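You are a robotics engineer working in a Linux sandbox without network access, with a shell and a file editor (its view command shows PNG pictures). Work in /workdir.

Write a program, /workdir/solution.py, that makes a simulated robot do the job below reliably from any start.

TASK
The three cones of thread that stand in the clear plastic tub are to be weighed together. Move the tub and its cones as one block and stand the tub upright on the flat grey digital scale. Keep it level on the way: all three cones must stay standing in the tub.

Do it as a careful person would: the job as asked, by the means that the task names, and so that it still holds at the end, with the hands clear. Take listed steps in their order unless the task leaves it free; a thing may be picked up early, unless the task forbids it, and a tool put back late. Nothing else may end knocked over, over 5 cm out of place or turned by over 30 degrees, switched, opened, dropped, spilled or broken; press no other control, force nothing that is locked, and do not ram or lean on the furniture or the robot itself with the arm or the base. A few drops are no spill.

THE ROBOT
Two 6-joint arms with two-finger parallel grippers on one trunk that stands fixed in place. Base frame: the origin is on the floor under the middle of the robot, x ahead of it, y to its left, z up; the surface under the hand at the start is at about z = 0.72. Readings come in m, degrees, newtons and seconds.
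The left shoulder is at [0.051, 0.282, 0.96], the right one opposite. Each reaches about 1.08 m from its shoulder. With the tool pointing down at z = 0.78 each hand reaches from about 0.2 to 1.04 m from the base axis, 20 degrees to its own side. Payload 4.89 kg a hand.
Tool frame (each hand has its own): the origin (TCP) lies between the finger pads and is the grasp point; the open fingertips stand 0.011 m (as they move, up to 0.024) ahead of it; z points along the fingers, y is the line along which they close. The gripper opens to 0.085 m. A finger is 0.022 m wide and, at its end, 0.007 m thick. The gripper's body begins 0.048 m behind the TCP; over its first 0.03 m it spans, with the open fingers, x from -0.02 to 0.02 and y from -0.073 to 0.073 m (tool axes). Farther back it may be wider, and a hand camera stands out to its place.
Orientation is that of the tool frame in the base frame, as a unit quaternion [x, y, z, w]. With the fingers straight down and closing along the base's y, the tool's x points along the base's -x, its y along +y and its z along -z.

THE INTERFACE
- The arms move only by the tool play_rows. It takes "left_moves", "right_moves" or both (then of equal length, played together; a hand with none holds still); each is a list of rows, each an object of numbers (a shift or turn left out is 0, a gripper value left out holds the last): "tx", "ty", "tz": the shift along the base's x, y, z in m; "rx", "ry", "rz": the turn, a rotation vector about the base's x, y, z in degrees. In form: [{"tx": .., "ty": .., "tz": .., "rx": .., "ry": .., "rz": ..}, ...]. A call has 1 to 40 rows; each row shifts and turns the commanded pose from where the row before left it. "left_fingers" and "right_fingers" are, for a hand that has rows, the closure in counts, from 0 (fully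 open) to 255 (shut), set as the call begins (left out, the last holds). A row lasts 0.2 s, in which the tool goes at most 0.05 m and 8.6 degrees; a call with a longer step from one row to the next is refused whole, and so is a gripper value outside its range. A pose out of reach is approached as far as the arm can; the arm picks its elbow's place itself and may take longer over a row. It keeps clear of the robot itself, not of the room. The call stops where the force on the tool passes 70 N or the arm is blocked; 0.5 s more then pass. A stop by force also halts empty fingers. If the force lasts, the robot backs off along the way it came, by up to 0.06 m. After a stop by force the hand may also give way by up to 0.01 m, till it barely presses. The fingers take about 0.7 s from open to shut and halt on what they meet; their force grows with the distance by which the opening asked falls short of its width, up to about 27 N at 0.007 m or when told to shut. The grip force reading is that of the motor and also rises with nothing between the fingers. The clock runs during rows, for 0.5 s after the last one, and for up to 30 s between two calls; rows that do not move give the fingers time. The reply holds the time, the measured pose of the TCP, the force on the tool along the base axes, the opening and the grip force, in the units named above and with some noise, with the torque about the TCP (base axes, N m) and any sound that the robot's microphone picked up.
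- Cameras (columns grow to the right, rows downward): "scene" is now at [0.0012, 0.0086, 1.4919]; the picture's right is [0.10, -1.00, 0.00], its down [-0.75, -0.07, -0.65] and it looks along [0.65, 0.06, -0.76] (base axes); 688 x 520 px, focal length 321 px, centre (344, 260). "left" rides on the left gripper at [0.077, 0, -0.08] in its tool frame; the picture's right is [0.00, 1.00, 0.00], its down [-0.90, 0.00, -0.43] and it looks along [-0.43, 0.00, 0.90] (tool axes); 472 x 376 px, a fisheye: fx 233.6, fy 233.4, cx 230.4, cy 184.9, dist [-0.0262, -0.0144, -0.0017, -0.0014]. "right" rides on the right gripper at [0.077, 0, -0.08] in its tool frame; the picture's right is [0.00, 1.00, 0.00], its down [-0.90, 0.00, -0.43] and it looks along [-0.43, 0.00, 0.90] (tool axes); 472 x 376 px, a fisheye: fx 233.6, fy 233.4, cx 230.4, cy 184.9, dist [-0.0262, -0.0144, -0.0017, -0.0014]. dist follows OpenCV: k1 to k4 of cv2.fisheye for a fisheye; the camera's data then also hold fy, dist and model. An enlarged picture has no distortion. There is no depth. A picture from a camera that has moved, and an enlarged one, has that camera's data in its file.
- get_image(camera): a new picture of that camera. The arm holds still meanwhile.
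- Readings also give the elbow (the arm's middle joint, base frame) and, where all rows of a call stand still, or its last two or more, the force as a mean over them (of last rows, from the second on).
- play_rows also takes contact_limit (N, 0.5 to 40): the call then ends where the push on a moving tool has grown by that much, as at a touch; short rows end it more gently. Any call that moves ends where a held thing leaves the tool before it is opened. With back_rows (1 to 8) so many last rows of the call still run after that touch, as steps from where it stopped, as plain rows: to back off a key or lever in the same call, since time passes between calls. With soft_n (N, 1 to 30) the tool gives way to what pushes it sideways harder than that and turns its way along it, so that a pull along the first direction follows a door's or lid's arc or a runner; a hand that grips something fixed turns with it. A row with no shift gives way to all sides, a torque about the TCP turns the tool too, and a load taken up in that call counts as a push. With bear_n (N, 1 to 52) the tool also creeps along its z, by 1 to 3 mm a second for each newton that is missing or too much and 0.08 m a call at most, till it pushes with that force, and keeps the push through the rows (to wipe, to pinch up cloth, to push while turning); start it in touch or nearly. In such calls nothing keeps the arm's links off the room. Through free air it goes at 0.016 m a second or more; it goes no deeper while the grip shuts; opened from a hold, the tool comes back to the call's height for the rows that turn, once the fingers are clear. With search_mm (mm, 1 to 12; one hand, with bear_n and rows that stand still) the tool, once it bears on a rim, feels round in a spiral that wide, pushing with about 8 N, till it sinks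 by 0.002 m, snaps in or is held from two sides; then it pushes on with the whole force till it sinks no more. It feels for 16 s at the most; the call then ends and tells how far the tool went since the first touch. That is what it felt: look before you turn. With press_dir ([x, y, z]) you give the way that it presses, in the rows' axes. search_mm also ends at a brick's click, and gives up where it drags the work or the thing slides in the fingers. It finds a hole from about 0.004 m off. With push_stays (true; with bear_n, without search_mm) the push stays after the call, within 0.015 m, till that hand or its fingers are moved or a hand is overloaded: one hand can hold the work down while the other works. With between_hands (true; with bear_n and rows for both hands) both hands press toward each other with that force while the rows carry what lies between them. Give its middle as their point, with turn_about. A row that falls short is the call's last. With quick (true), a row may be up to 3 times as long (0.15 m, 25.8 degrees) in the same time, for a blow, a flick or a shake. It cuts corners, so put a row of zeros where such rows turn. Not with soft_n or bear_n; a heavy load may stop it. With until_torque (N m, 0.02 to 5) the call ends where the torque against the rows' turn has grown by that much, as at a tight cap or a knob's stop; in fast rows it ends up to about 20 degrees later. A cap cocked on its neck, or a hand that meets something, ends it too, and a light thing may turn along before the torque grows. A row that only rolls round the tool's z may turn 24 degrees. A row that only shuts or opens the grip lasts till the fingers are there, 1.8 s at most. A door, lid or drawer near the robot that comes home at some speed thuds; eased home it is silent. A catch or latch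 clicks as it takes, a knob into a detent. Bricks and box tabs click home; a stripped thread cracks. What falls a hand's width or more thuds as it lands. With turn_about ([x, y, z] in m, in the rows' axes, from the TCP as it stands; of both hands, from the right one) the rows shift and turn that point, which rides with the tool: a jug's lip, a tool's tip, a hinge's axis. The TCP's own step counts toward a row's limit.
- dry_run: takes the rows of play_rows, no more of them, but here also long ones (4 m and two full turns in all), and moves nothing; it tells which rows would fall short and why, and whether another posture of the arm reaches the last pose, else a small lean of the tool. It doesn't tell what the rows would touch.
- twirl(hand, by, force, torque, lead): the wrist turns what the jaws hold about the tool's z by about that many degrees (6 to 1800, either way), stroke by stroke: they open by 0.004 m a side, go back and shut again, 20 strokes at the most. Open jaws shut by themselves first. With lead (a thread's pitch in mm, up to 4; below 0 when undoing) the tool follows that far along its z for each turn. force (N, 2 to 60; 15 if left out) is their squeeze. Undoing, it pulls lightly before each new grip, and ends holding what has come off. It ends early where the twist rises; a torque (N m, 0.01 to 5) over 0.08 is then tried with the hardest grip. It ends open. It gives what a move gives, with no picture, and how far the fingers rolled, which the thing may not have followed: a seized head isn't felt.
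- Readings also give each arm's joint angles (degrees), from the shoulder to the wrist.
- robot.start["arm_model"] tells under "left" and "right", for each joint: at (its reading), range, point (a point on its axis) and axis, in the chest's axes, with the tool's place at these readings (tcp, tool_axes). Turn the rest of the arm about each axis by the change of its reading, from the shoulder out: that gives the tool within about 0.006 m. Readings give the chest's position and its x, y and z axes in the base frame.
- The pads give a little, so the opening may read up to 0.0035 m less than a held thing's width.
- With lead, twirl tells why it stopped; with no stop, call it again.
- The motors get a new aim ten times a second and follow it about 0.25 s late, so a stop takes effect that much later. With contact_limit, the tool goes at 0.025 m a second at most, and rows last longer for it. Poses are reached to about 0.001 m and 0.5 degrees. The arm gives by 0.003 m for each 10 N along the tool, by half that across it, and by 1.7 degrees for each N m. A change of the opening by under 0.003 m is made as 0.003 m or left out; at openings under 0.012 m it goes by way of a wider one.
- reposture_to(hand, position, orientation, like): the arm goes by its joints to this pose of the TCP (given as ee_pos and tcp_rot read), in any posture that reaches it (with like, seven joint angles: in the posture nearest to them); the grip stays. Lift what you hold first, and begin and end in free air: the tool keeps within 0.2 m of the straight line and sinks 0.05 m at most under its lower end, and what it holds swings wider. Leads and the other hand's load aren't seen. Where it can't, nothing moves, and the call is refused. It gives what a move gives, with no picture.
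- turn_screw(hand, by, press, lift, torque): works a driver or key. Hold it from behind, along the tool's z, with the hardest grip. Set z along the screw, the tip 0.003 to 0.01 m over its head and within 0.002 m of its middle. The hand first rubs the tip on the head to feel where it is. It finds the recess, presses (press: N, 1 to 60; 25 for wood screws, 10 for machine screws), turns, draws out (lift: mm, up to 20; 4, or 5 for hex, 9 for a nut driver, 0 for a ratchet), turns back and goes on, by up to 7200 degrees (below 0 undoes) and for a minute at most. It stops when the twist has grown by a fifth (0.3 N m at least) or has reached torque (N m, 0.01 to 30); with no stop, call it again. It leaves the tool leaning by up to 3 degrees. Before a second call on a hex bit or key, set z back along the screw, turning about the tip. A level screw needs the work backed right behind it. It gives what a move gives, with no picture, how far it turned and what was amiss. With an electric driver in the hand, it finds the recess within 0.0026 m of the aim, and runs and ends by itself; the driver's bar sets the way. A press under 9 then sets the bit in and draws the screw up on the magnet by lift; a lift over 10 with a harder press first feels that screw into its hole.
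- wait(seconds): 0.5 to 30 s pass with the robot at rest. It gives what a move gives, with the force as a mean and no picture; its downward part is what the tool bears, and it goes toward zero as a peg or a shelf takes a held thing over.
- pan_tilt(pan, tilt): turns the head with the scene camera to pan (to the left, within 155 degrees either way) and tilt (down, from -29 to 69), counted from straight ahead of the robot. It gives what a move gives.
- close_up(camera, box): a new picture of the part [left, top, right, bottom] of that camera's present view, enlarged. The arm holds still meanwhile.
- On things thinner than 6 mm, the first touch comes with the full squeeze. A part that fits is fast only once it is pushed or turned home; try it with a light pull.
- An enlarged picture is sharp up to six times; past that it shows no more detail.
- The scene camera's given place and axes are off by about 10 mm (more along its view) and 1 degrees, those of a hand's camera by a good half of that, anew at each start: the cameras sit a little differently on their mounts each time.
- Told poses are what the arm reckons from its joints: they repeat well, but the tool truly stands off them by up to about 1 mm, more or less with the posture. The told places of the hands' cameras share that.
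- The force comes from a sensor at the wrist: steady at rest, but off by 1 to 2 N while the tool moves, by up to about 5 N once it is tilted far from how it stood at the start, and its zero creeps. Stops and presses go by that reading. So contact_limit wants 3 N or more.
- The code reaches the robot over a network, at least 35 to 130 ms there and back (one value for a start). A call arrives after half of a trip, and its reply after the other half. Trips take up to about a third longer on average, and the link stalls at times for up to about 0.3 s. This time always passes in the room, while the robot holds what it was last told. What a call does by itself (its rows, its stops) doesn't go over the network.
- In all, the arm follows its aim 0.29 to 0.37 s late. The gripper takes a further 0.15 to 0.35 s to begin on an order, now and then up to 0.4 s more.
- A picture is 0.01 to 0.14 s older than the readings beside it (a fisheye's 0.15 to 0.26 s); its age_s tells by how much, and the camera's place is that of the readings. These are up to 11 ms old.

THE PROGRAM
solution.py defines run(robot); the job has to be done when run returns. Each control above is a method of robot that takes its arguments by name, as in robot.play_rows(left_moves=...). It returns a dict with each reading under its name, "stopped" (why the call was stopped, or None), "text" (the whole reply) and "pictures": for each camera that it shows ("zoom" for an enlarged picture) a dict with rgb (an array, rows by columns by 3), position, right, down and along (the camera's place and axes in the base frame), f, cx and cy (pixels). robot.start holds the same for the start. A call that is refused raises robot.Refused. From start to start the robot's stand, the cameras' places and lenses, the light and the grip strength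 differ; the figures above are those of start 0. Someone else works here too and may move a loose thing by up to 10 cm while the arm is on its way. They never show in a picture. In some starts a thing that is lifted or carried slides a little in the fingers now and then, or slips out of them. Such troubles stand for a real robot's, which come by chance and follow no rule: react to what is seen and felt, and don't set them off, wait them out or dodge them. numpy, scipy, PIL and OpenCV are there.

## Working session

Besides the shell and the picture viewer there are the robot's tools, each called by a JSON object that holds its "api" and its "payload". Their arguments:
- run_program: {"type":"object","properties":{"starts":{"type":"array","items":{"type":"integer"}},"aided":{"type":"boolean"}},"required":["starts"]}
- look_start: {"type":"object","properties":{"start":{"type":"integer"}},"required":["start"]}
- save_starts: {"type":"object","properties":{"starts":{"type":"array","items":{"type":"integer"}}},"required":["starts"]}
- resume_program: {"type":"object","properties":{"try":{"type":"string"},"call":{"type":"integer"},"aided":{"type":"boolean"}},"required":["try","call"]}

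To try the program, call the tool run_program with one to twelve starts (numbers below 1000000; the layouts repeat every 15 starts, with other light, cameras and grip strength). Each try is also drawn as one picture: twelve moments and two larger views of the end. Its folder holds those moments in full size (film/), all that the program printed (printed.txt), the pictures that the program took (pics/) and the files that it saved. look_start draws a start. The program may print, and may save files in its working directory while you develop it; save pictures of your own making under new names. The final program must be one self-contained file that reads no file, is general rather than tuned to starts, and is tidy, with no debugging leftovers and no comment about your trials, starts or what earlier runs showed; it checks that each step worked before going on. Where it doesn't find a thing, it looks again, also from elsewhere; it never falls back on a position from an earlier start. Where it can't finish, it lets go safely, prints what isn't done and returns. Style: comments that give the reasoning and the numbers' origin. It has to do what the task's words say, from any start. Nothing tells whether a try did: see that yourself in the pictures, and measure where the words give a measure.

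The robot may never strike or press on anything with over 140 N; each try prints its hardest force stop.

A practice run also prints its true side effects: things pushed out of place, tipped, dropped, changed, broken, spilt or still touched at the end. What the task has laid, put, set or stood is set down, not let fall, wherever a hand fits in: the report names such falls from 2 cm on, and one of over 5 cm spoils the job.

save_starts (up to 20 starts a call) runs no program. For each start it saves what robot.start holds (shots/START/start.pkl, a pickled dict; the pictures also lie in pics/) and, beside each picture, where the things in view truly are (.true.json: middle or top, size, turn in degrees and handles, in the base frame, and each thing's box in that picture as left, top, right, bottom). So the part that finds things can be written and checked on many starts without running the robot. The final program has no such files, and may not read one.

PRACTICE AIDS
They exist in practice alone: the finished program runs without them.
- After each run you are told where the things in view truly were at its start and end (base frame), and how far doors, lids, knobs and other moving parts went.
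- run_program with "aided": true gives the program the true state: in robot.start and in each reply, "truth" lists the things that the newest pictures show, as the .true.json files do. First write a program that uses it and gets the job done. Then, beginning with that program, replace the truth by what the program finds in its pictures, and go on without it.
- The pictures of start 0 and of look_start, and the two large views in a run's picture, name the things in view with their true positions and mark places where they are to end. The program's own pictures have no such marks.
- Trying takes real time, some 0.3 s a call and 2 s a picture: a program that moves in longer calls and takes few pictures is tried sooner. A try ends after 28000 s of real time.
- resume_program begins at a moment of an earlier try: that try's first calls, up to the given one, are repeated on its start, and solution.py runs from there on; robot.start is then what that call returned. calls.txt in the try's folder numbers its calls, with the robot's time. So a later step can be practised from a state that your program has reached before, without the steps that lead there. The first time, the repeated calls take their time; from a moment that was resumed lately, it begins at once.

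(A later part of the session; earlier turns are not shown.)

```bash
cd /workdir && for d in runs/020_*; do echo $d; grep "tallness\|PRINT" $d/log.txt | tr '\n' ' ' | sed 's/ *tallness ->//g'; echo; grep -A4 "'right'" $d/log.txt | grep -A1 "search" | grep -v "^--" | cut -c1-120 | sed -n 3,12p; done
```

```text
runs/020_start0
 0.786 0.659 0.659 PRINT Done: the tub stands on the scale with its three cones upright. 0.819 0.090 0.702 PRINT removed 0 2 PRINT the right hand did not get where it was sent 0.215 0.070 0.768 PRINT removed -0.07 1 
    search -> ((0.764, [ 0.8766 -0.1726  0.72   45.    ]), (0.491, [ 0.9566 -0.0826  0.72   55.    ]))
    fit -> ([ 0.8785 -0.1818  0.72   44.9654], 0.929, [])
    search -> ((0.876, [ 0.8785 -0.1818  0.72   45.    ]), (0.481, [ 0.9585 -0.1018  0.72   45.    ]))
    fit -> ([ 0.8761 -0.1825  0.72   45.0181], 0.929, [])
    search -> ((0.850, [ 0.8761 -0.1825  0.72   45.    ]), (0.402, [  0.9461  -0.2825   0.72   110.    ]))
    fit -> ([ 0.8762 -0.1824  0.72   45.0412], 0.893, [])
    search -> ((0.795, [  0.6591   0.1187   0.738  140.    ]), (0.537, [ 0.6491  0.0587  0.738  45.    ]))
    fit -> ([  0.6591   0.1189   0.738  134.8969], 0.946, [])
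    search -> ((0.807, [  0.6591   0.1189   0.738  135.    ]), (0.529, [ 0.6491  0.0589  0.738  45.    ]))
    fit -> ([  0.658    0.1196   0.738  134.7881], 0.946, [])
runs/020_start1
 0.737 0.691 0.656 PRINT Done: the tub stands on the scale with its three cones upright. PRINT the right hand did not get where it was sent 0.741 0.660 0.634 PRINT removed 0.07 3 PRINT the right hand did not get where it was sent 0.868 0.742 0.760 PRINT removed 0 3 
    search -> ((0.749, [ 0.95   -0.1004  0.72   45.    ]), (0.308, [ 1.07   -0.1804  0.72    5.    ]))
    fit -> ([ 0.9481 -0.109   0.72   45.4421], 0.893, [])
    search -> ((0.701, [ 0.9481 -0.109   0.72   45.    ]), (0.350, [ 1.0581 -0.179   0.72    5.    ]))
    fit -> ([ 0.9467 -0.1108  0.72   45.2615], 0.857, [])
    search -> ((0.581, [  0.7258   0.194    0.738  140.    ]), (0.426, [  0.5958   0.234    0.738  155.    ]))
    fit -> ([  0.726   0.195   0.738 136.146], 0.821, [])
    search -> ((0.577, [  0.726   0.195   0.738 140.   ]), (0.442, [ 0.596  0.285  0.738 55.   ]))
    fit -> ([  0.7262   0.1958   0.738  136.2755], 0.821, [])
    search -> ((0.567, [  0.7262   0.1958   0.738  140.    ]), (0.453, [  0.5962   0.2358   0.738  155.    ]))
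    fit -> ([  0.7251   0.1944   0.738  135.9497], 0.821, [])
runs/020_start35
 0.765 0.647 0.722 PRINT Done: the tub stands on the scale with its three cones upright. PRINT the right hand did not get where it was sent 0.795 0.714 0.713 PRINT removed 0 3 PRINT the right hand did not get where it was sent 0.505 0.520 0.697 PRINT removed -0.07 3 
    search -> ((0.801, [ 0.9182 -0.1375  0.72   45.    ]), (0.316, [  0.9582   0.0125   0.72   155.    ]))
    fit -> ([ 0.9105 -0.1442  0.72   45.1489], 0.857, [])
    search -> ((0.780, [ 0.9105 -0.1442  0.72   50.    ]), (0.379, [ 1.0305 -0.1242  0.72   15.    ]))
    fit -> ([ 0.9116 -0.1471  0.72   45.2367], 0.911, [])
    search -> ((0.673, [ 0.9116 -0.1371  0.72   45.    ]), (0.431, [ 1.0416 -0.0971  0.72   20.    ]))
    fit -> ([ 0.911  -0.1467  0.72   45.0474], 0.821, [])
    search -> ((0.714, [  0.6915   0.1568   0.738  140.    ]), (0.498, [  0.5615   0.1968   0.738  155.    ]))
    fit -> ([  0.6905   0.1575   0.738  135.2149], 0.929, [])
    search -> ((0.720, [  0.6905   0.1575   0.738  140.    ]), (0.529, [  0.5605   0.1975   0.738  155.    ]))
    fit -> ([  0.6901   0.1578   0.738  135.363 ], 0.946, [])
runs/020_start9
 0.870 0.652 0.718 PRINT Done: the tub stands on the scale with its three cones upright. 0.814 0.668 0.506 PRINT removed 0.07 3 PRINT the right hand did not get where it was sent 0.772 0.019 0.495 PRINT removed 0 1 
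    search -> ((0.794, [ 0.8786 -0.1777  0.72   50.    ]), (0.264, [ 0.9986 -0.2477  0.72    0.    ]))
    fit -> ([ 0.8775 -0.1799  0.72   45.0219], 0.839, [])
    search -> ((0.615, [ 0.8775 -0.1799  0.72   45.    ]), (0.334, [ 0.9775 -0.2499  0.72    5.    ]))
    fit -> ([ 0.8759 -0.1818  0.72   44.8607], 0.750, [])
    search -> ((0.585, [  0.6559   0.1208   0.738  135.    ]), (0.482, [  0.5459   0.2008   0.738  150.    ]))
    fit -> ([  0.6553   0.1193   0.738  134.5535], 0.804, [])
    search -> ((0.638, [  0.6553   0.1193   0.738  135.    ]), (0.486, [  0.5453   0.1993   0.738  150.    ]))
    fit -> ([  0.6548   0.1191   0.738  134.306 ], 0.839, [])
    search -> ((0.638, [  0.6548   0.1191   0.738  135.    ]), (0.460, [ 0.6548  0.0491  0.738  50.    ]))
```

```bash
cd /workdir; ls; cat main.py
```

```text
dev.py
exp_knock.py
exp_move.py
exp_slip.py
kin.py
lib_exp.py
lib_exp2.py
main.py
mont.py
parts
pics
runs
shots
solution.py
start0
summ.py
t1.py
t10.py
t2.py
t3.py
t4.py
t5.py
t6.py
t7.py
t8.py
t9.py
wrap.py
"""Stand the tub with its three cones of thread on the digital scale.

The head camera finds the tub and the scale roughly, the right hand's camera
exactly. The right hand takes the tub by the middle of a long wall, so deep
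that the palm lies on the rim: held that way it hangs level. It is carried
just clear of the table and of the scale, in short steps with a check of the
hold after each, and stood crosswise on the pan, which leaves the display and
the tare button free.

A place is [x, y, z, yaw]: the middle of a thing's foot in the base frame (m)
and the heading of its long axis (degrees). A hold is [along, up, roll, pitch]:
how the tub has shifted (m) and turned (degrees) from its seat in the hand.
"""
import cv2
import numpy as np
from scipy.ndimage import (gaussian_filter, gaussian_filter1d, map_coordinates,
                           maximum_filter, maximum_filter1d)
from scipy.spatial.transform import Rotation

UP = np.array([0.0, 0.0, 1.0])
RIGHT_SHOULDER = np.array([0.051, -0.282, 0.96])
TABLE_Z = 0.72  # the surface height that the task gives
STRAY = 0.13  # someone may move a thing by 0.1 m, and the head camera errs by 0.03 m

# Measures of the things in m; outlines are (length, width, corner radius).
TUB_RIM, TUB_FOOT, TUB_HEIGHT = (0.291, 0.211, 0.045), (0.235, 0.150, 0.030), 0.112
SCALE_PLATE, SCALE_HEIGHT = (0.220, 0.170, 0.020), 0.018
# From the scale's middle, with x pointing away from the display.
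PAN = np.array([0.018, 0.0, SCALE_HEIGHT])
BUTTON = np.array([-0.086, -0.056, SCALE_HEIGHT + 0.003])

# The grip, in the tub's frame. The palm is 0.046 above the TCP when it meets the
# rim. The fingers point down and lie along the wall, which flares by 10 degrees.
GRIP_POINT = np.array([0.0, 0.090, TUB_HEIGHT - 0.046])
GRIP_ROTATION = Rotation.from_euler("x", -10, degrees=True) * Rotation.from_quat([0, 1, 0, 0])
SEATED = np.zeros(4)
WRIST_GIVE = np.array([0, 0, 0.9, 0])  # 1.7 degrees a N m, under the tub's 0.5 N m
AJAR = 100  # closure for a 0.052 gap: wide of the rim, still short of the cones
HOVER, LOOK = 0.10, 0.17  # back from the grip: tips clear of the rim; whole tub in view

# The foot's clearance while carried. It is small so that a tub that slips has
# no height to fall from, and larger at the scale, which a 4 N nudge would shift.
OVER_TABLE, OVER_SCALE = 0.012, 0.015
LINE_UP = 0.245  # from the pan: half the tub's foot, half the scale and 0.04 between


class Trouble(Exception):
    """A step did not work out; the message says which."""


# ---------------------------------------------------------------- geometry

def heading(yaw):
    return np.array([np.cos(np.radians(yaw)), np.sin(np.radians(yaw)), 0.0])


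def turn(axis, degrees):
    return Rotation.from_rotvec(np.asarray(axis) * degrees, degrees=True)


def pointing_down(yaw):
    """Fingers straight down; the hand's camera looks on towards the heading yaw."""
    return turn(UP, yaw) * Rotation.from_quat([0, 1, 0, 0])


def to_base(place, points):
    return turn(UP, place[3]).apply(points) + place[:3]


def to_local(place, points):
    return turn(UP, -place[3]).apply(np.asarray(points) - place[:3])


def same_place(a, b, metres, degrees):
    """Outlines look the same after a half turn, so yaws are compared modulo 180."""
    return np.linalg.norm(a[:2] - b[:2]) < metres and abs((a[3] - b[3] + 90) % 180 - 90) < degrees


def near_side_yaw(yaw):
    """Of the tub's two yaws, the one whose +y wall faces the robot or its left."""
    return (yaw + 20) % 180 - 20


def hand_pose(tub, hold=SEATED, back=0.0):
    """The pose that has the tub level at that place, drawn back along the fingers by back."""
    slant = Rotation.from_euler("xy", hold[2:], degrees=True)
    rotation = turn(UP, tub[3]) * slant.inv() * GRIP_ROTATION
    return to_base(tub, GRIP_POINT - [hold[0], 0, hold[1]]) - rotation.apply([0, 0, back]), rotation


def held_points(pose, hold, points):
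    """Where points of the tub's frame lie in the base frame while the hand is at pose."""
    attitude = pose[1] * GRIP_ROTATION.inv() * Rotation.from_euler("xy", hold[2:], degrees=True)
    return pose[0] + (points - GRIP_POINT + [hold[0], 0, hold[1]]) @ attitude.as_matrix().T


def off_middle(tub, distance):
    """The hold that lies so far from the wall's middle, towards the robot."""
    return SEATED + [distance * np.sign(heading(tub[3]) @ (tub[:3] - RIGHT_SHOULDER)), 0, 0, 0]


class Shape:
    """A box with rounded corners, as points round its top and its foot."""

    def __init__(self, top, foot, height):
        self.height = height
        signs, normals = [], []
        for quarter in range(4):
            out, along = heading(90 * quarter), heading(90 * quarter + 90)
            for share in np.linspace(-0.9, 0.9, 13 if quarter % 2 else 9):
                signs.append(out + share * along)
                normals.append(out)
            for angle in (15, 45, 75):
                signs.append(out + along)
                normals.append(heading(90 * quarter + angle))
        self.normals = np.array(normals)
        self.top, self.foot = (
            np.array(signs) * [length / 2 - radius, width / 2 - radius, 0] + radius * self.normals
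            for length, width, radius in (top, foot))
        self.top[:, 2] = height
        flare = np.sum((self.top - self.foot) * self.normals, axis=1)
        self.wall_normals = self.normals * height - np.outer(flare, UP)

    def silhouette(self, place, eye):
        """The outline seen from eye: the foot where a wall faces it, else the top."""
        facing = np.sum((to_local(place, eye) - self.top) * self.wall_normals, axis=1) > 0
        return np.where(facing[:, None], self.foot, self.top)


TUB = Shape(TUB_RIM, TUB_FOOT, TUB_HEIGHT)
SCALE = Shape(SCALE_PLATE, SCALE_PLATE, SCALE_HEIGHT)


def gap_to_scale(scale, points):
    """The least distance of the points from the scale's plate; below 0 over it."""
    beyond = np.abs(to_local(scale, points)[..., :2]) - np.array(SCALE_PLATE[:2]) / 2
    return beyond.max(axis=-1).min()


# ------------------------------------------------------------------ vision

class View:
    """A picture with its camera. mount corrects the camera's told place and axes."""

    def __init__(self, picture, mount=np.zeros(6)):
        self.picture = picture
        # The weakest channel is high only for pale, colourless things such as
        # the tub and the scale; the offset keeps noise in the dark from counting.
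        self.pale = picture["rgb"].min(axis=2) + 12.0
        self.remount(mount)

    def remount(self, mount):
        axes = np.array([self.picture[name] for name in ("right", "down", "along")], float)
        self.eye = np.array(self.picture["position"]) + mount[:3] @ axes
        self.axes = Rotation.from_rotvec(mount[3:]).as_matrix() @ axes

    def project(self, points):
        """Pixels of base-frame points; NaN for those that the lens does not see."""
        lens = self.picture
        x, y, z = np.moveaxis((points - self.eye) @ self.axes.T, -1, 0)
        if lens.get("model") == "fisheye":
            radius = np.hypot(x, y) + 1e-9
            angle = np.arctan2(radius, z)
            gain = angle * np.polyval(np.r_[lens["dist"][::-1], 1], angle ** 2) / radius
            gain = np.where(angle < 1.0, gain, np.nan)  # the image circle ends at about 1 rad
        else:
            gain = 1 / np.where(z > 0.01, z, np.nan)
        return np.stack([lens["cx"] + lens["f"] * gain * x,
                         lens["cy"] + lens.get("fy", lens["f"]) * gain * y], axis=-1)

    def paleness(self, pixels):
        pixels = np.nan_to_num(pixels, nan=-9.0) - 0.5
        return map_coordinates(self.pale, [pixels[..., 1], pixels[..., 0]], order=1, cval=np.nan)

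    def paleness_at(self, points):
        return self.paleness(self.project(points))


def search(view, shape, centre, span):
    """Rough places of a pale shape within span of centre, as (score, place), best first.

    Every place on a 0.01 m, 5 degree grid scores from -1 to 1 by how much of
    its outline is paler just inside than just outside. Ratios are compared, so
    the light's strength does not matter.
    """
    cell, band, z = 0.005, 0.01, centre[2]
    inner = int(span / cell)
    pad = int((np.linalg.norm(shape.top[:, :2], axis=1).max() + band) / cell) + 2
    ticks = np.arange(-inner - pad, inner + pad + 1) * cell
    xs, ys = np.meshgrid(centre[0] + ticks, centre[1] + ticks, indexing="ij")
    foot_plan, top_plan = (
        gaussian_filter(np.log(view.paleness_at(np.dstack([xs, ys, np.full_like(xs, level)]))), 0.7)
        for level in (z, z + shape.height))

    def shifted(plan, offset):
        i, j = np.rint(offset[:2] / cell).astype(int) + pad
        return plan[i:i + 2 * inner + 1:2, j:j + 2 * inner + 1:2]

    xs, ys = shifted(xs, np.zeros(2)), shifted(ys, np.zeros(2))
    yaws = np.arange(0.0, 180.0, 5.0)
    scores = np.zeros(yaws.shape + xs.shape)
    for score, yaw in zip(scores, yaws):
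        parts = (shape.foot, shape.top, shape.normals, shape.wall_normals)
        for foot, top, normal, wall in zip(*map(turn(UP, yaw).apply, parts)):
            facing = (view.eye - top - z * UP) @ wall > xs * wall[0] + ys * wall[1]
            steps = [shifted(plan, point - band * normal) - shifted(plan, point + band * normal)
                     for plan, point in ((foot_plan, foot), (top_plan, top))]
            score += np.nan_to_num(np.tanh(np.where(facing, *steps) / 0.3))
    best, best_yaw = scores.max(axis=0) / len(shape.normals), yaws[scores.argmax(axis=0)]
    peaks = sorted(zip(*np.nonzero(best == maximum_filter(best, 9))), key=lambda at: -best[at])
    return [(best[at], np.array([xs[at], ys[at], z, best_yaw[at]])) for at in peaks[:3]]


def find_edges(view, shape, place, reach):
    """For each outline point, the pale-to-dark edge within about reach (m) of it.

    Gives the points that have one, the edges' pixels and the outward
    directions in the picture, scaled so that they turn pixels into metres. A
    pixel counts for 0.0015 m at most, as far edges are no sharper than near ones.
    """
    points = shape.silhouette(place, view.eye)
    pixels, ahead, outside = (view.project(to_base(place, points + 0.001 * step))
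                              for step in (0, np.cross(UP, shape.normals), shape.normals))
    along = (ahead - pixels) / np.linalg.norm(ahead - pixels, axis=1, keepdims=True)
    across = along[:, ::-1] * [1, -1]
    pixels_per_m = np.sum(across * (outside - pixels), axis=1, keepdims=True) / 0.001
    across, pixels_per_m = across * np.sign(pixels_per_m), np.abs(pixels_per_m)

    offsets = np.arange(-30, 30.1, 0.25)
    lines = pixels[:, None] + offsets[:, None] * across[:, None]
    profiles = np.mean([view.paleness(lines + k * along[:, None]) for k in range(-2, 3)], axis=0)
    # The fall per pixel, in units of the grain, which grows with the root of the brightness.
    fall = np.nan_to_num(-4 * gaussian_filter1d(profiles, 3, order=1) / np.sqrt(profiles))
    window = np.maximum(reach * pixels_per_m, 2.5)
    peaks = (fall == maximum_filter1d(fall, 3)) & (np.abs(offsets) <= window)
    merit = np.where(peaks, fall * np.exp(-0.5 * (offsets / window) ** 2), 0)
    found = merit.max(axis=1) > 0.3
    edges = pixels + offsets[merit.argmax(axis=1), None] * across
    return points[found], edges[found], (across / np.maximum(pixels_per_m, 1 / 0.0015))[found]


def fit(views, shape, place, calibrate=False):
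    """Pull a rough place onto the edges in the views.

    Gives the place, the share of the outline that lies on an edge and, with
    calibrate, the correction of the mount of the one camera that took the views.
    """
    # The unknowns count in units of their expected error: that of the search
    # for x, y and yaw, that which the task names for a hand camera's mount.
    unit = np.array([0.02, 0.02, 5.0] + calibrate * ([0.006] * 3 + [np.radians(0.6)] * 3))

    def placed(unknowns):
        change = unknowns * unit
        if calibrate:
            for view in views:
                view.remount(change[3:])
        return place + [change[0], change[1], 0, change[2]]

    def misses(unknowns):
        at = placed(unknowns)
        return np.nan_to_num(np.concatenate([
            np.sum((view.project(to_base(at, points)) - edges) * outward, axis=1)
            for view, (points, edges, outward) in zip(views, seen)]), nan=1.0)

    unknowns, steps = np.zeros(len(unit)), np.eye(len(unit))
    for reach in (0.02, 0.01, 0.005, 0.003):
        seen = [find_edges(view, shape, placed(unknowns), reach) for view in views]
        for _ in range(4):
            # Gauss-Newton; an edge is good to 0.002 m, and far ones (clutter) lose their say.
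            miss = misses(unknowns)
            slopes = np.array([(misses(unknowns + 1e-4 * step) - miss) / 1e-4 for step in steps])
            weighted = slopes / (0.002 * (1 + (2.5 * miss / reach) ** 2)) ** 2
            unknowns -= np.linalg.solve(weighted @ slopes.T + steps, weighted @ miss + unknowns)
    share = np.sum(np.abs(misses(unknowns)) < 0.003) / (len(views) * len(shape.normals))
    return placed(unknowns), share, (unknowns * unit)[3:]


def find_button(view, scale, span):
    """The tare button's middle, if it shows within span of where it belongs, else None."""
    ticks = np.arange(-span, span, 0.001)
    spots = to_base(scale, BUTTON + [[x, y, 0] for x in ticks for y in ticks])
    ring = np.array([heading(angle) for angle in range(0, 360, 20)])
    # A dark disc of radius 0.009 with a white letter in its middle, pale all round.
    disc, plate = (view.paleness_at(spots[:, None] + radius * ring) for radius in (0.0065, 0.012))
    contrast = np.nan_to_num(1 - np.percentile(disc, 70, axis=1) / np.percentile(plate, 10, axis=1))
    return spots[contrast.argmax()] if contrast.max() > 0.15 else None


CELL = 0.0015  # the grid on which cones are compared: about a pixel at their distance


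def cone_edges(view, pose, hold, xs, zs):
    """The edges in the upright plane along the tub's middle, where the cones stand.

    xs and zs are ranges of cells. Only an edge's direction is kept (as the
    doubled angle), not its sign or strength, which change with the light.
    """
    x, z = np.meshgrid(np.arange(*xs) * CELL, np.arange(*zs) * CELL)
    image = np.log(view.paleness_at(held_points(pose, hold, np.dstack([x, 0 * x, z]))))
    dx, dz = (np.nan_to_num(gaussian_filter(image, 0.8, order=order)) for order in ((0, 1), (1, 0)))
    edges = np.dstack([dx * dx - dz * dz, 2 * dx * dz]) / (dx * dx + dz * dz + 0.03 ** 2)[..., None]
    return edges.astype(np.float32)


def measure_hold(seated_view, seated_pose, view, pose):
    """The hold that best explains how the cones have moved since the grip, and its match (0 to 1).
< truncated lines 335-414 >
...eading = self.robot.play_rows(
            **{f"{self.side}_moves": [{}] * 3, f"{self.side}_fingers": int(np.clip(closure, 0, 255))})

    def park(self):
        """High up and to its own side, out of the other arm's and the head camera's way."""
        self.move((np.array([0.42, 0.36, 1.05] if self.side == "left" else [0.55, -0.40, 1.05]),
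                   pointing_down(0)))


# ---------------------------------------------------------------------- job

class Job:
    def __init__(self, robot):
        self.robot = robot
        self.arm = Arm(robot, "right")
        self.mount = np.zeros(6)  # correction of the right hand's camera
        self.scale = None  # its yaw points away from the display
        self.head_error = None  # what the head camera's place for the scale is off by
        self.tub = None  # where it stands or is held, level
        self.tub_view = None  # the view in which it was last measured
        self.at_wall = False  # whether the fingers are down beside the tub's wall
        self.hold = SEATED

    # Finding things.

    def picture(self, camera):
        picture = self.robot.get_image(camera=camera)["pictures"][camera]
        return View(picture, self.mount) if camera == "right" else View(picture)

    def sightings(self, shape):
        """Likely places of a thing in the head camera, which turns on if none of them holds."""
        for pan in (None, 0, -35, 35):
            self.arm.park()
            if pan is not None:
                self.robot.pan_tilt(pan=pan, tilt=45)
            view = self.picture("scene")
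            # The square ahead of the robot that the hands can work in. Over half of the
            # outline must show; the hand's camera then sorts out look-alikes.
            for score, place in search(view, shape, [0.8, 0.0, TABLE_Z], 0.5):
                if score > 0.55:
                    yield fit([view], shape, place)[0]

    def scale_from_head(self, near):
        """The scale's place as the head camera has it, or None where it is hidden."""
        view = self.picture("scene")
        score, rough = search(view, SCALE, near, STRAY)[0]
        place = fit([view], SCALE, rough)[0]
        place[3] = near[3] + (place[3] - near[3] + 90) % 180 - 90
        return place if score > 0.7 else None

    def measure_scale(self, rough):
        """Measure the scale and the hand camera's mount together; False if no scale is there.

        The wrist turns by half a circle between the views, so that the mount's
        error, over 0.01 m on the table, shows with opposite signs.
        """
        views = []
        lean_axis = np.cross(UP, RIGHT_SHOULDER - rough[:3])
        leans = [turn(lean_axis / np.linalg.norm(lean_axis), degrees) for degrees in (0, 10, 20, 30)]
        for yaw, aside in ((135, -0.03), (45, 0.0), (-45, 0.03)):
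            # From 0.21 m up the scale fills the picture above the fingers.
            # Where that is out of reach, the view leans towards the shoulder.
            offset = 0.02 * heading(yaw) + [0, aside, 0.21]
            pose = self.arm.first_in_reach(
                (rough[:3] + lean.apply(offset), lean * pointing_down(yaw)) for lean in leans)
            if pose is None:
                return False
            self.arm.move(pose)
            views.append(self.picture("right"))
        place, share, mount = fit(views, SCALE, search(views[1], SCALE, rough, 0.06)[0][1], True)
        ends = [end for end in (place, place + [0, 0, 0, 180])
                if sum(find_button(view, end, 0.005) is not None for view in views) >= 2]
        if share < 0.75 or len(ends) != 1:
            return False
        self.scale, self.mount = ends[0], mount
        return True

    def find_scale(self):
        for rough in self.sightings(SCALE):
            if self.measure_scale(rough):
                # The head camera keeps watch on the scale from here on. Its
                # error can be taken only if the scale has stayed put meanwhile.
                self.arm.park()
                seen = self.scale_from_head(self.scale)
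                if seen is not None and same_place(seen, rough, 0.008, 4):
                    self.head_error = seen - self.scale
                    return
                self.scale = None
        raise Trouble("the scale was not found")

    def watch_scale(self):
        seen = self.scale_from_head(self.scale + self.head_error)
        if seen is not None and not same_place(seen - self.head_error, self.scale, 0.008, 4):
            print("The scale has been moved; following it.")
            self.scale = seen - self.head_error

    def standing(self, place):
        """That place of the tub, at the height of what lies under its middle."""
        on_scale = gap_to_scale(self.scale, place[:3]) < 0
        return np.array([place[0], place[1], TABLE_Z + on_scale * SCALE_HEIGHT, near_side_yaw(place[3])])

    def look_at_tub(self, near):
        view = self.picture("right")
        return view, *fit([view], TUB, search(view, TUB, near, STRAY)[0][1])[:2]

    def measure_tub(self, rough):
        """Measure the tub from above its wall; False if no tub is there."""
        for _ in range(3):
            rough = self.standing(rough)
            pose = self.arm.first_in_reach(
                hand_pose(rough, off_middle(rough, distance), LOOK) for distance in np.arange(0, 0.2, 0.04))
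            if pose is None:
                return False
            self.arm.move(pose)
            view, place, share = self.look_at_tub(rough)
            if share > 0.6 and same_place(place, rough, 0.02, 8):
                self.tub, self.tub_view = self.standing(place), view
                return True
            if share < 0.35:
                return False
            rough = place  # seen from off to one side: look again from the proper spot
        return False

    def find_tub(self):
        """Look where it was last; if it is not there, wherever the head camera suggests."""
        if self.tub is not None and self.measure_tub(self.tub):
            return
        if not any(map(self.measure_tub, self.sightings(TUB))):
            raise Trouble("the tub was not found")

    # Taking hold and letting go.

    def seat(self):
        """Sink along the wall till the palm meets the rim; False if it is not met there."""
        self.hold = self.hold * [1, 0, 0, 0]
        for _ in range(3):  # the sensor's wander can end a move early, so it is taken up again
            touched = self.arm.move(hand_pose(self.tub, self.hold, -0.008), step=0.002, touch=3)
            if self.arm.aim[0][2] < self.tub[2] + GRIP_POINT[2] + 0.003:
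                return touched
        return False

    def take_hold(self):
        self.arm.fingers(AJAR)
        # A last look, from 0.04 m along the wall: this low, only there are both ends in view.
        self.arm.move(hand_pose(self.tub, self.hold if self.hold[0] else SEATED + [0.04, 0, 0, 0], HOVER))
        place, share = self.look_at_tub(self.tub)[1:]
        if share < 0.5 or not same_place(place, self.tub, 0.01, 4):
            raise Trouble("the tub is no longer where it was seen")
        self.at_wall = True
        if self.arm.move(hand_pose(self.tub, self.hold, 0.012), step=0.005, touch=4) or not self.seat():
            raise Trouble("the hand did not seat on the tub's rim")
        self.arm.fingers(255)
        if not 0.008 < self.arm.read("opening") < 0.016:  # the wall reads 0.012
            raise Trouble("the fingers did not close on the tub's wall")

    def let_go(self):
        """Stand a held tub on what is under it, open and draw the hand out."""
        if not self.at_wall:
            return
        if 0.006 < self.arm.read("opening") < 0.03:
            self.tub = self.standing(self.tub)
            # 8 N is the tub's 5.3 N handed over and a light push: then the whole foot is down.
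            self.arm.move(hand_pose(self.tub, self.hold, -0.006), step=0.003, touch=8)
            # After a slide the rim's lip lies on the outer pad, which would drag the tub as it
            # opens. So loosen by 0.008 m (3000 counts a metre) and sink to full depth first.
            self.arm.fingers(255 - 3000 * (self.arm.read("opening") + 0.008))
            self.seat()
        start, rotation = self.arm.aim
        clear = start - rotation.apply([0, 0, self.tub[2] + GRIP_POINT[2] + HOVER - start[2]]), rotation
        for closure in (AJAR, AJAR - 25, AJAR - 50):
            self.arm.fingers(closure)
            if not self.arm.move(clear, step=0.005, touch=3):
                self.at_wall = False
                return
            # A finger has caught the lip: give it back and open wider.
            self.arm.move((self.arm.aim[0] - 0.006 * UP, rotation), step=0.002, touch=4)
        raise Trouble("the hand is caught on the tub's rim")

    # Carrying.

    def goal(self):
        return np.r_[to_base(self.scale, PAN), near_side_yaw(self.scale[3] + 90)]

    def gap(self, tub):
        return gap_to_scale(self.scale, to_base(tub, TUB.foot))

    def next_place(self):
        """One step on: turn crosswise, line up beside the scale, then in along the long axis.

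        That way the foot never passes over the button. None once over the pan.
        """
        goal, place = self.goal(), self.tub.copy()
        if same_place(place, goal, 0.004, 3):
            return None
        place[3] += np.clip(goal[3] - place[3], -23, 23)
        if abs(goal[3] - self.tub[3]) < 3:
            along, across = to_local(goal, place[:3])[:2]
            stop = np.clip(along, -LINE_UP, LINE_UP) if abs(across) > 0.006 else 0
            way = (to_base(goal, [stop, 0, 0]) - place[:3])[:2]
            # Steps at the scale are short: a slip within one can shift it by 0.02 m at most.
            place[:2] += way * min(1, (0.045 if self.gap(place) > 0.06 else 0.02) / np.linalg.norm(way))
        at_scale = min(self.gap(place), self.gap(self.tub)) < 0.03
        place[2] = TABLE_Z + (SCALE_HEIGHT + OVER_SCALE if at_scale else OVER_TABLE)
        return place

    def check_hold(self, seated):
        """Bring hold and tub up to date (z: the foot's lowest point). False if the grip is poor."""
        if self.arm.read("opening") < 0.006:
            raise Trouble("the tub has slipped out of the fingers")
        hold, match = measure_hold(*seated, self.picture("right"), self.arm.pose())
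        if match > 0.25:  # the same cones in another light match by about 0.5
            self.hold = hold
        middle, end = held_points(self.arm.pose(), self.hold, np.array([[0, 0, 0], [0.1, 0, 0]]))
        yaw = np.degrees(np.arctan2(*(end - middle)[1::-1]))
        self.tub = np.r_[middle[:2], held_points(self.arm.pose(), self.hold, TUB.foot)[:, 2].min(), yaw]
        # A weak grip lets the wall roll by up to 8 degrees, till the rim meets a finger's link.
        # That is only to be levelled; a tub that has left the palm can swing and slide on.
        return match > 0.25 and hold[1] > -0.009 and hold[2] < 11 and abs(hold[3]) < 5

    def carry(self):
        """Carry the held tub towards the pan, till it is there or needs a fresh grip."""
        seated = self.picture("right"), self.arm.pose()
        halts = 0
        for _ in range(60):  # about 25 steps are needed
            place = self.next_place()
            if place is None:
                return
            if self.tub[2] < place[2] - 0.006:
                # Rise and level on the spot first. No stop by touch: the weight would count as one.
                place = np.r_[self.tub[:2], place[2], self.tub[3]]
                self.arm.move(hand_pose(place, self.hold + WRIST_GIVE), step=0.004)
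            else:
                halted = self.arm.move(hand_pose(place, self.hold + WRIST_GIVE), step=0.005, touch=4)
                halts = halts + 1 if halted else 0
            if halts > 3:
                raise Trouble("something is in the tub's way")
            # Half over the scale the tub cannot be stood level; there it is righted in the hand.
            if not self.check_hold(seated) and (self.gap(self.tub) > 0.005
                                                or same_place(self.tub, self.goal(), 0.04, 10)):
                print("The tub has slid in the fingers; setting it down for a fresh grip.")
                return
            if self.gap(self.tub) > 0:
                self.watch_scale()
        raise Trouble("the tub makes no headway")

    # The whole job.

    def is_placed(self):
        """Whether the tub as last measured stands crosswise on the middle of the pan."""
        if self.gap(self.tub) > 0:
            return False
        # The tub hides most of the scale, but the button tells if it has been shifted.
        button = find_button(self.tub_view, self.scale, 0.03)
        if button is not None:
            self.scale[:2] += (button - to_base(self.scale, BUTTON))[:2]
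        return same_place(self.tub, self.goal(), 0.012, 8)

    def count_standing_cones(self):
        self.arm.move((self.arm.aim[0] + 0.05 * heading(self.tub[3]), self.arm.aim[1]))
        views = self.tub_view, self.picture("right")
        return sum(tallness(views, self.tub, along) > 0.5 for along in (-0.07, 0.0, 0.07))

    def move_tub(self):
        """Grip the tub once and bring it as far as that grip allows."""
        holds = (off_middle(self.tub, distance) for distance in (0.0, 0.04, 0.075, 0.09))
        hold = next((hold for hold in holds if self.arm.can_reach(hand_pose(self.tub, hold, HOVER))), None)
        if hold is None:
            raise Trouble("the tub is out of reach")
        self.hold = hold
        self.take_hold()
        if hold[0]:
            # Held off its middle it would tip, so it is only drawn nearer along the table.
            self.tub[:3] -= (hold[0] + 0.02 * np.sign(hold[0])) * heading(self.tub[3])
            self.arm.move(hand_pose(self.tub, hold), step=0.004, touch=10)
        else:
            self.carry()

    def run(self):
        Arm(self.robot, "left").park()
        self.find_scale()
        for _ in range(15):
            self.find_tub()
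            if self.is_placed():
                cones = self.count_standing_cones()
                print("Done: the tub stands on the scale with its three cones upright." if cones == 3 else
                      f"Not done: the tub stands on the scale, but only {cones} of 3 cones are seen upright.")
                return
            try:
                self.move_tub()
            except Trouble as trouble:
                print(f"Trying again: {trouble}.")
            self.let_go()
        raise Trouble("the tub would not stay in the grip")


def run(robot):
    job = Job(robot)
    try:
        job.run()
    except (Trouble, robot.Refused) as trouble:
        print(f"Not done, the tub is not known to stand on the scale: {trouble}.")
    try:
        job.let_go()
        job.arm.park()
    except (Trouble, robot.Refused) as trouble:
        print(f"The right hand could not be taken clear: {trouble}.")
```

```bash
cd /workdir; cat wrap.py; echo ------; cat exp_move.py; echo ------; cat exp_slip.py; echo -----; cat exp_knock.py; echo ----; cat summ.py; ls runs | tail -30
```

```text
# ---- development logging
import json as _json, functools as _ft
_LOG = open("log.txt", "w")
def _log(*a):
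    import builtins
    builtins.print(*a, file=_LOG, flush=True)
def print(*a):
    import builtins
    builtins.print(*a); _log("PRINT", *a)
def _fmt(x):
    if isinstance(x, np.ndarray): return np.array2string(x, precision=4, suppress_small=True, max_line_width=200)
    if isinstance(x, (tuple, list)): return "(" + ", ".join(map(_fmt, x)) + ")"
    if isinstance(x, (float, np.floating)): return "%.3f" % x
    return str(x)
def _trace(f, name):
    @_ft.wraps(f)
    def g(*a, **k):
        r = f(*a, **k); _log("   ", name, "->", _fmt(r if name != "search" else r[:2])); return r
    return g
for _n in ("fit", "search", "find_button", "measure_hold", "tallness"):
    globals()[_n] = _trace(globals()[_n], _n)
_ch = Job.check_hold
def _c(self, *a):
    r = _ch(self, *a); _log("    check", r, _fmt(self.tub), "gap %.3f" % self.gap(self.tub)); return r
Job.check_hold = _c
class _Robot:
    def __init__(s, r): s._r = r; s.n = 0
    def __getattr__(s, name):
        f = getattr(s._r, name)
        if name not in ("play_rows", "wait", "get_image", "dry_run", "pan_tilt"): return f
        def g(**k):
            r = f(**k); s.n += 1
            if name in ("play_rows", "wait"):
                _log(s.n, name[:4], r["time_s"], "STOP" if r["stopped"] else "-", *[r["right_" + q] for q in ("ee_pos", "force", "wrist_torque", "opening", "gripper_force")], {q: v for q, v in k.items() if "moves" not in q and q != "seconds"} or "")
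                extra = [l[:110] for l in r["text"].split("\n") if not l.startswith(("time_s", "left_", "right_", "chest", "head", "right joints", "left joints")) and "changed by as much" not in l]
                if extra: _log("   !!", extra)
            elif name == "dry_run": _log(s.n, "dry", r["text"][:100].replace("\n", " "))
            else: _log(s.n, name, k)
            for t in r.get("truth", []) if name == "get_image" else []:
                if t["name"] in ("closet tub", "parcel scale") or ("cone" in t["name"] and t["tilt"] > 3): _log("      truth", t["name"], t["centre"], t["yaw"], t["tilt"], t["foot_top_z"])
            return r
        return g
_run = run
def run(robot):
    _run(_Robot(robot))
------

import copy
_PLAN = {(0.6025, -0.2531, 1.0075): ('tub', 0), (0.5359, -0.1643, 0.9869): ('tub', -90), (0.618, -0.2271, 0.9965): ('tub', 180), (0.5775, -0.2711, 1.0646): ('tub', 90), (0.558, -0.2141, 1.0246): ('scale', -45), (0.7071, -0.2282, 0.983): ('scale', 45), (0.6881, -0.339, 1.0373): ('scale', 135), (0.6525, -0.3313, 1.0364): ('tub', 45)}
_mt = Job.move_tub
def _m2(self):
    if not getattr(self, "_moved", False):
        self._moved = True
        what, d = min(_PLAN.items(), key=lambda kv: np.linalg.norm(np.array(kv[0]) - self.robot.start["right_ee_pos"]))[1]
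        j = copy.copy(self); j.tub = self.tub.copy(); j.sights = list(self.sights); arm = self.arm; back = arm.aim
        if what == "tub":
            j.hold = off_middle(j.tub, 0.09 if d == 0 else 0.04 if d in (45, -90) else 0)
            j.take_hold(); j.tub[:3] += 0.1 * heading(j.tub[3] + d)
            try: arm.move(hand_pose(j.tub, j.hold), step=0.004)
            except Trouble as t: print(t)
            j.let_go()
        else:
            half = 0.11 if d == 45 else 0.085
            p = self.scale[:3] - (half + 0.03) * heading(d) + [0, 0, 0.016]
            rot = pointing_down(d if d < 90 else d - 180) 
            arm.fingers(0); arm.move((p + 0.2 * UP, rot)); arm.move((p, rot), step=0.01, touch=6)
            arm.move((p + 0.118 * heading(d), rot), step=0.005); arm.move((p + 0.10 * heading(d), rot), step=0.005); arm.move((arm.aim[0] + 0.2 * UP, rot))
        arm.move(back)
        print("moved", what, d, [(t["name"], t["centre"], t["yaw"]) for t in self.robot.get_image(camera="right")["truth"] if t["name"] in ("closet tub", "parcel scale")])
    return _mt(self)
Job.move_tub = _m2
------

_PLAN = {(0.618, -0.2271, 0.9965): 0.025, (0.6025, -0.2531, 1.0075): -0.005, (0.5775, -0.2711, 1.0646): -0.03, (0.558, -0.2141, 1.0246): -0.06, (0.6881, -0.339, 1.0373): -0.09, (0.7071, -0.2282, 0.983): -0.015}
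_ch2 = Job.check_hold
def _c2(self, *a):
    G = min(_PLAN.items(), key=lambda kv: np.linalg.norm(np.array(kv[0]) - self.robot.start["right_ee_pos"]))[1]
    if not getattr(self, "_slipped", False) and self.gap(self.tub) - 0.02 < G and self.tub[2] > 0.745:
        self._slipped = True
        print("emulated slip at gap", round(self.gap(self.tub) - 0.02, 3))
        self.arm.fingers(210); self.arm.fingers(255)
    return _ch2(self, *a)
Job.check_hold = _c2
-----

def run(robot):
    robot = _Robot(robot)
    job = Job(robot); job.run()
    arm, tub = job.arm, job.tub.copy()
    k = int(abs(robot.start["right_ee_pos"][0]) * 1e4) % 4
    for i, x in enumerate([(0, -0.07), (0.07, 0), (-0.07, 0.07), (0, 0.07)][k]):
      try:
        arm.fingers(0)
        rot = pointing_down(tub[3])
        p0 = np.array([x, 0, 0.075])
        arm.move((to_base(tub, p0 + [0, 0, 0.08]), rot))
        arm.move((to_base(tub, p0), rot), step=0.01, touch=8)
        arm.fingers(255)
        arm.move((to_base(tub, p0 + [0, 0, 0.14]), rot))
        arm.move((to_base(tub, [-0.25, -0.1 * i, 0.215]), rot))
        arm.move((to_base(tub, [-0.25, -0.1 * i, 0.058]), rot), step=0.01)
        arm.fingers(0)
        arm.move((to_base(tub, [-0.25, -0.1 * i, 0.215]), rot))
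      except Trouble as t: print(t)
      arm.fingers(AJAR)
      job.find_tub()
      print("removed", x, job.count_standing_cones())
    arm.park()
----
import sys,glob,re
import numpy as np
for d in sorted(glob.glob(f'runs/{sys.argv[1]}_start*'),key=lambda d:int(d.split('start')[1])):
    L=open(d+'/log.txt').read().split('\n')
    holds=np.array([[float(x) for x in re.search(r'\[(.*?)\]',l).group(1).split()]+[float(l.split(',')[-1].strip(' )'))] for l in L if 'measure_hold' in l]).reshape(-1,5)
    mc=[re.sub(r'[()]','',l.split('->')[1]).strip() for l in L if 'tallness' in l]
    grip=[float(re.search(r'\] ([\d.]+) ([\d.]+) \{',l).group(2)) for l in L if "'right_fingers': 255" in l]
    btn=[l.split('->')[1].strip() for l in L if 'find_button' in l][6:]
    sc=[float(re.search(r'\(\((\S+),',L[i+k]).group(1)) for i,l in enumerate(L) if "'scene'" in l for k in range(1,6) if i+k<len(L) and L[i+k].startswith('    search')]
    print(d,'grip',grip,'holds: up %.3f roll %d pitch %d along %.3f match min %.2f'%(holds[:,1].min(),holds[:,2].max(),np.abs(holds[:,3]).max(),np.abs(holds[:,0]).max(),holds[:,4].min()) if len(holds) else '','cones',mc,'btn',btn,'head',' '.join('%.2f'%x for x in sc))
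015_start4
015_start49
015_start5
015_start6
015_start8
015_start9
016_start0
016_start1
016_start2
016_start6
016_start7
016_start9
017_start0
017_start1
017_start2
017_start4
017_start5
017_start6
017_start7
017_start9
018_start0
018_start3
018_start9
019_start0
019_start3
019_start9
020_start0
020_start1
020_start35
020_start9
```

```bash
cd /workdir; sed -n 330,420p main.py; ls runs/020_start9 runs/020_start9/pics | head -80; cat runs/020_start9/printed.txt runs/020_start35/printed.txt
```

```text
    planes = np.mgrid[along - 0.03:along + 0.03:CELL, -0.05:0.05:CELL, 0.055:0.09:CELL]
    points = to_base(tub, planes.reshape(3, -1).T).reshape(*planes.shape[1:], 3)
    a, b = (np.nan_to_num(gaussian_filter(np.log(view.paleness_at(points)), (1, 0, 1), order=(1, 0, 0)))
            for view in views)
    aa, ab, bb = (np.mean(product, axis=(0, 2)) for product in (a * a, a * b, b * b))
    return np.max(2 * ab / (aa + bb + 0.005 ** 2))  # the floor of 0.005 keeps grain from matching


# --------------------------------------------------------------------- arms

class Arm:
    """Straight moves of one hand to poses in the base frame."""

    def __init__(self, robot, side):
        self.robot, self.side, self.reading = robot, side, robot.start
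        self.aim = self.pose()  # rows count from the commanded pose, so it is kept here

    def read(self, name):
        return np.array(self.reading[f"{self.side}_{name}"])

    def pose(self):
        return self.read("ee_pos"), Rotation.from_quat(self.read("tcp_rot"))

    def way_to(self, pose):
        return pose[0] - self.aim[0], (pose[1] * self.aim[1].inv()).as_rotvec(degrees=True)

    def rows(self, shift, spin, count):
        row = dict(zip(("tx", "ty", "tz", "rx", "ry", "rz"), map(float, np.r_[shift, spin] / count)))
        return {f"{self.side}_moves": [row] * count}

    def can_reach(self, pose):
        reply = self.robot.dry_run(**self.rows(*self.way_to(pose), 1))
        return "hand would fall short" not in reply["text"]

    def first_in_reach(self, poses):
        return next(filter(self.can_reach, poses), None)

    def move(self, pose, step=0.035, touch=None):
        """Go to pose by step (m) a row. True if a touch of that many newtons ended it early."""
        shift, spin = self.way_to(pose)
        count = min(40, int(max(np.linalg.norm(shift) / step, np.linalg.norm(spin) / 7)) + 1)
        limit = {"contact_limit": touch} if touch else {}
        self.reading = self.robot.play_rows(**self.rows(shift, spin, count), **limit)
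        stopped, reached = bool(self.reading["stopped"]), self.pose()
        done = np.clip((reached[0] - self.aim[0]) @ shift / (shift @ shift + 1e-12), 0, 1) if stopped else 1
        self.aim = self.aim[0] + done * shift, turn(spin, done) * self.aim[1]
        # The tub's load bends the arm by up to 0.003 m and 2 degrees; more is a shortfall.
        shift, spin = self.way_to(reached)
        short = np.linalg.norm(shift) > 0.008 or np.linalg.norm(spin) > 5
        if short or self.read("opening") > 0.018:  # an empty hand is where it is commanded
            self.aim = reached
        if short:
            raise Trouble(f"the {self.side} hand did not get where it was sent")
        return stopped

    def fingers(self, closure):
        self.reading = self.robot.play_rows(
            **{f"{self.side}_moves": [{}] * 3, f"{self.side}_fingers": int(np.clip(closure, 0, 255))})

    def park(self):
        """High up and to its own side, out of the other arm's and the head camera's way."""
        self.move((np.array([0.42, 0.36, 1.05] if self.side == "left" else [0.55, -0.40, 1.05]),
                   pointing_down(0)))


# ---------------------------------------------------------------------- job

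class Job:
    def __init__(self, robot):
        self.robot = robot
        self.arm = Arm(robot, "right")
        self.mount = np.zeros(6)  # correction of the right hand's camera
        self.scale = None  # its yaw points away from the display
        self.head_error = None  # what the head camera's place for the scale is off by
        self.tub = None  # where it stands or is held, level
        self.tub_view = None  # the view in which it was last measured
        self.at_wall = False  # whether the fingers are down beside the tub's wall
        self.hold = SEATED

    # Finding things.

    def picture(self, camera):
        picture = self.robot.get_image(camera=camera)["pictures"][camera]
        return View(picture, self.mount) if camera == "right" else View(picture)

    def sightings(self, shape):
        """Likely places of a thing in the head camera, which turns on if none of them holds."""
        for pan in (None, 0, -35, 35):
            self.arm.park()
            if pan is not None:
                self.robot.pan_tilt(pan=pan, tilt=45)
runs/020_start9:
calls.txt
film
film.png
log.txt
pics
printed.txt
solution.py

runs/020_start9/pics:
000_left.json
000_left.png
000_right.json
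000_right.png
000_scene.json
000_scene.png
003_scene.json
003_scene.png
006_right.json
006_right.png
010_right.json
010_right.png
014_right.json
014_right.png
016_scene.json
016_scene.png
018_scene.json
018_scene.png
021_right.json
021_right.png
026_right.json
026_right.png
031_right.json
031_right.png
034_right.json
034_right.png
035_scene.json
035_scene.png
037_right.json
037_right.png
038_scene.json
038_scene.png
040_right.json
040_right.png
041_scene.json
041_scene.png
043_right.json
043_right.png
044_scene.json
044_scene.png
046_right.json
046_right.png
047_scene.json
047_scene.png
049_right.json
049_right.png
050_scene.json
050_scene.png
052_right.json
052_right.png
053_scene.json
053_scene.png
055_right.json
055_right.png
056_scene.json
056_scene.png
058_right.json
058_right.png
059_scene.json
059_scene.png
061_right.json
061_right.png
062_scene.json
062_scene.png
064_right.json
064_right.png
065_scene.json
065_scene.png
067_right.json
067_right.png
Done: the tub stands on the scale with its three cones upright.
removed 0.07 3
the right hand did not get where it was sent
removed 0 1
Done: the tub stands on the scale with its three cones upright.
the right hand did not get where it was sent
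removed 0 3
the right hand did not get where it was sent
removed -0.07 3
```

```bash
cd /workdir; grep -n -E "tallness|PRINT|get_image|cone" runs/020_start9/log.txt | tail -40; echo; grep -n -E "tallness|PRINT|get_image|cone" runs/020_start35/log.txt | tail -50
```

```text
139:50 get_image {'camera': 'right'}
144:51 get_image {'camera': 'scene'}
150:53 get_image {'camera': 'right'}
155:54 get_image {'camera': 'scene'}
161:56 get_image {'camera': 'right'}
166:57 get_image {'camera': 'scene'}
172:59 get_image {'camera': 'right'}
177:60 get_image {'camera': 'scene'}
183:62 get_image {'camera': 'right'}
189:64 get_image {'camera': 'right'}
195:66 get_image {'camera': 'right'}
201:68 get_image {'camera': 'right'}
207:70 get_image {'camera': 'right'}
213:72 get_image {'camera': 'right'}
219:74 get_image {'camera': 'right'}
225:76 get_image {'camera': 'right'}
231:78 get_image {'camera': 'right'}
237:80 get_image {'camera': 'right'}
243:82 get_image {'camera': 'right'}
255:90 get_image {'camera': 'right'}
262:92 get_image {'camera': 'right'}
265:    tallness -> 0.870
266:    tallness -> 0.652
267:    tallness -> 0.718
268:PRINT Done: the tub stands on the scale with its three cones upright.
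281:105 get_image {'camera': 'right'}
287:107 get_image {'camera': 'right'}
290:    tallness -> 0.814
291:    tallness -> 0.668
292:    tallness -> 0.506
293:PRINT removed 0.07 3
301:PRINT the right hand did not get where it was sent
306:117 get_image {'camera': 'right'}
309:      truth cone of thread [0.801, 0.063, 0.77] 92.0 4 [0.719, 0.821]
313:119 get_image {'camera': 'right'}
316:      truth cone of thread [0.801, 0.063, 0.77] 92.0 4 [0.719, 0.821]
317:    tallness -> 0.772
318:    tallness -> 0.019
319:    tallness -> 0.495
320:PRINT removed 0 1

85:36 get_image {'camera': 'scene'}
91:38 get_image {'camera': 'right'}
96:39 get_image {'camera': 'scene'}
102:41 get_image {'camera': 'right'}
107:42 get_image {'camera': 'scene'}
113:44 get_image {'camera': 'right'}
118:45 get_image {'camera': 'scene'}
124:47 get_image {'camera': 'right'}
129:48 get_image {'camera': 'scene'}
135:50 get_image {'camera': 'right'}
140:51 get_image {'camera': 'scene'}
146:53 get_image {'camera': 'right'}
151:54 get_image {'camera': 'scene'}
157:56 get_image {'camera': 'right'}
162:57 get_image {'camera': 'scene'}
168:59 get_image {'camera': 'right'}
173:60 get_image {'camera': 'scene'}
179:62 get_image {'camera': 'right'}
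185:64 get_image {'camera': 'right'}
191:66 get_image {'camera': 'right'}
197:68 get_image {'camera': 'right'}
203:70 get_image {'camera': 'right'}
209:72 get_image {'camera': 'right'}
215:74 get_image {'camera': 'right'}
221:76 get_image {'camera': 'right'}
227:78 get_image {'camera': 'right'}
233:80 get_image {'camera': 'right'}
239:82 get_image {'camera': 'right'}
251:90 get_image {'camera': 'right'}
258:92 get_image {'camera': 'right'}
261:    tallness -> 0.765
262:    tallness -> 0.647
263:    tallness -> 0.722
264:PRINT Done: the tub stands on the scale with its three cones upright.
273:PRINT the right hand did not get where it was sent
277:102 get_image {'camera': 'right'}
283:104 get_image {'camera': 'right'}
286:    tallness -> 0.795
287:    tallness -> 0.714
288:    tallness -> 0.713
289:PRINT removed 0 3
297:PRINT the right hand did not get where it was sent
302:114 get_image {'camera': 'right'}
305:      truth cone of thread [0.752, 0.13, 0.761] 45.0 95 [0.735, 0.787]
309:116 get_image {'camera': 'right'}
312:      truth cone of thread [0.752, 0.13, 0.761] 45.0 95 [0.735, 0.787]
313:    tallness -> 0.505
314:    tallness -> 0.520
315:    tallness -> 0.697
316:PRINT removed -0.07 3
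```

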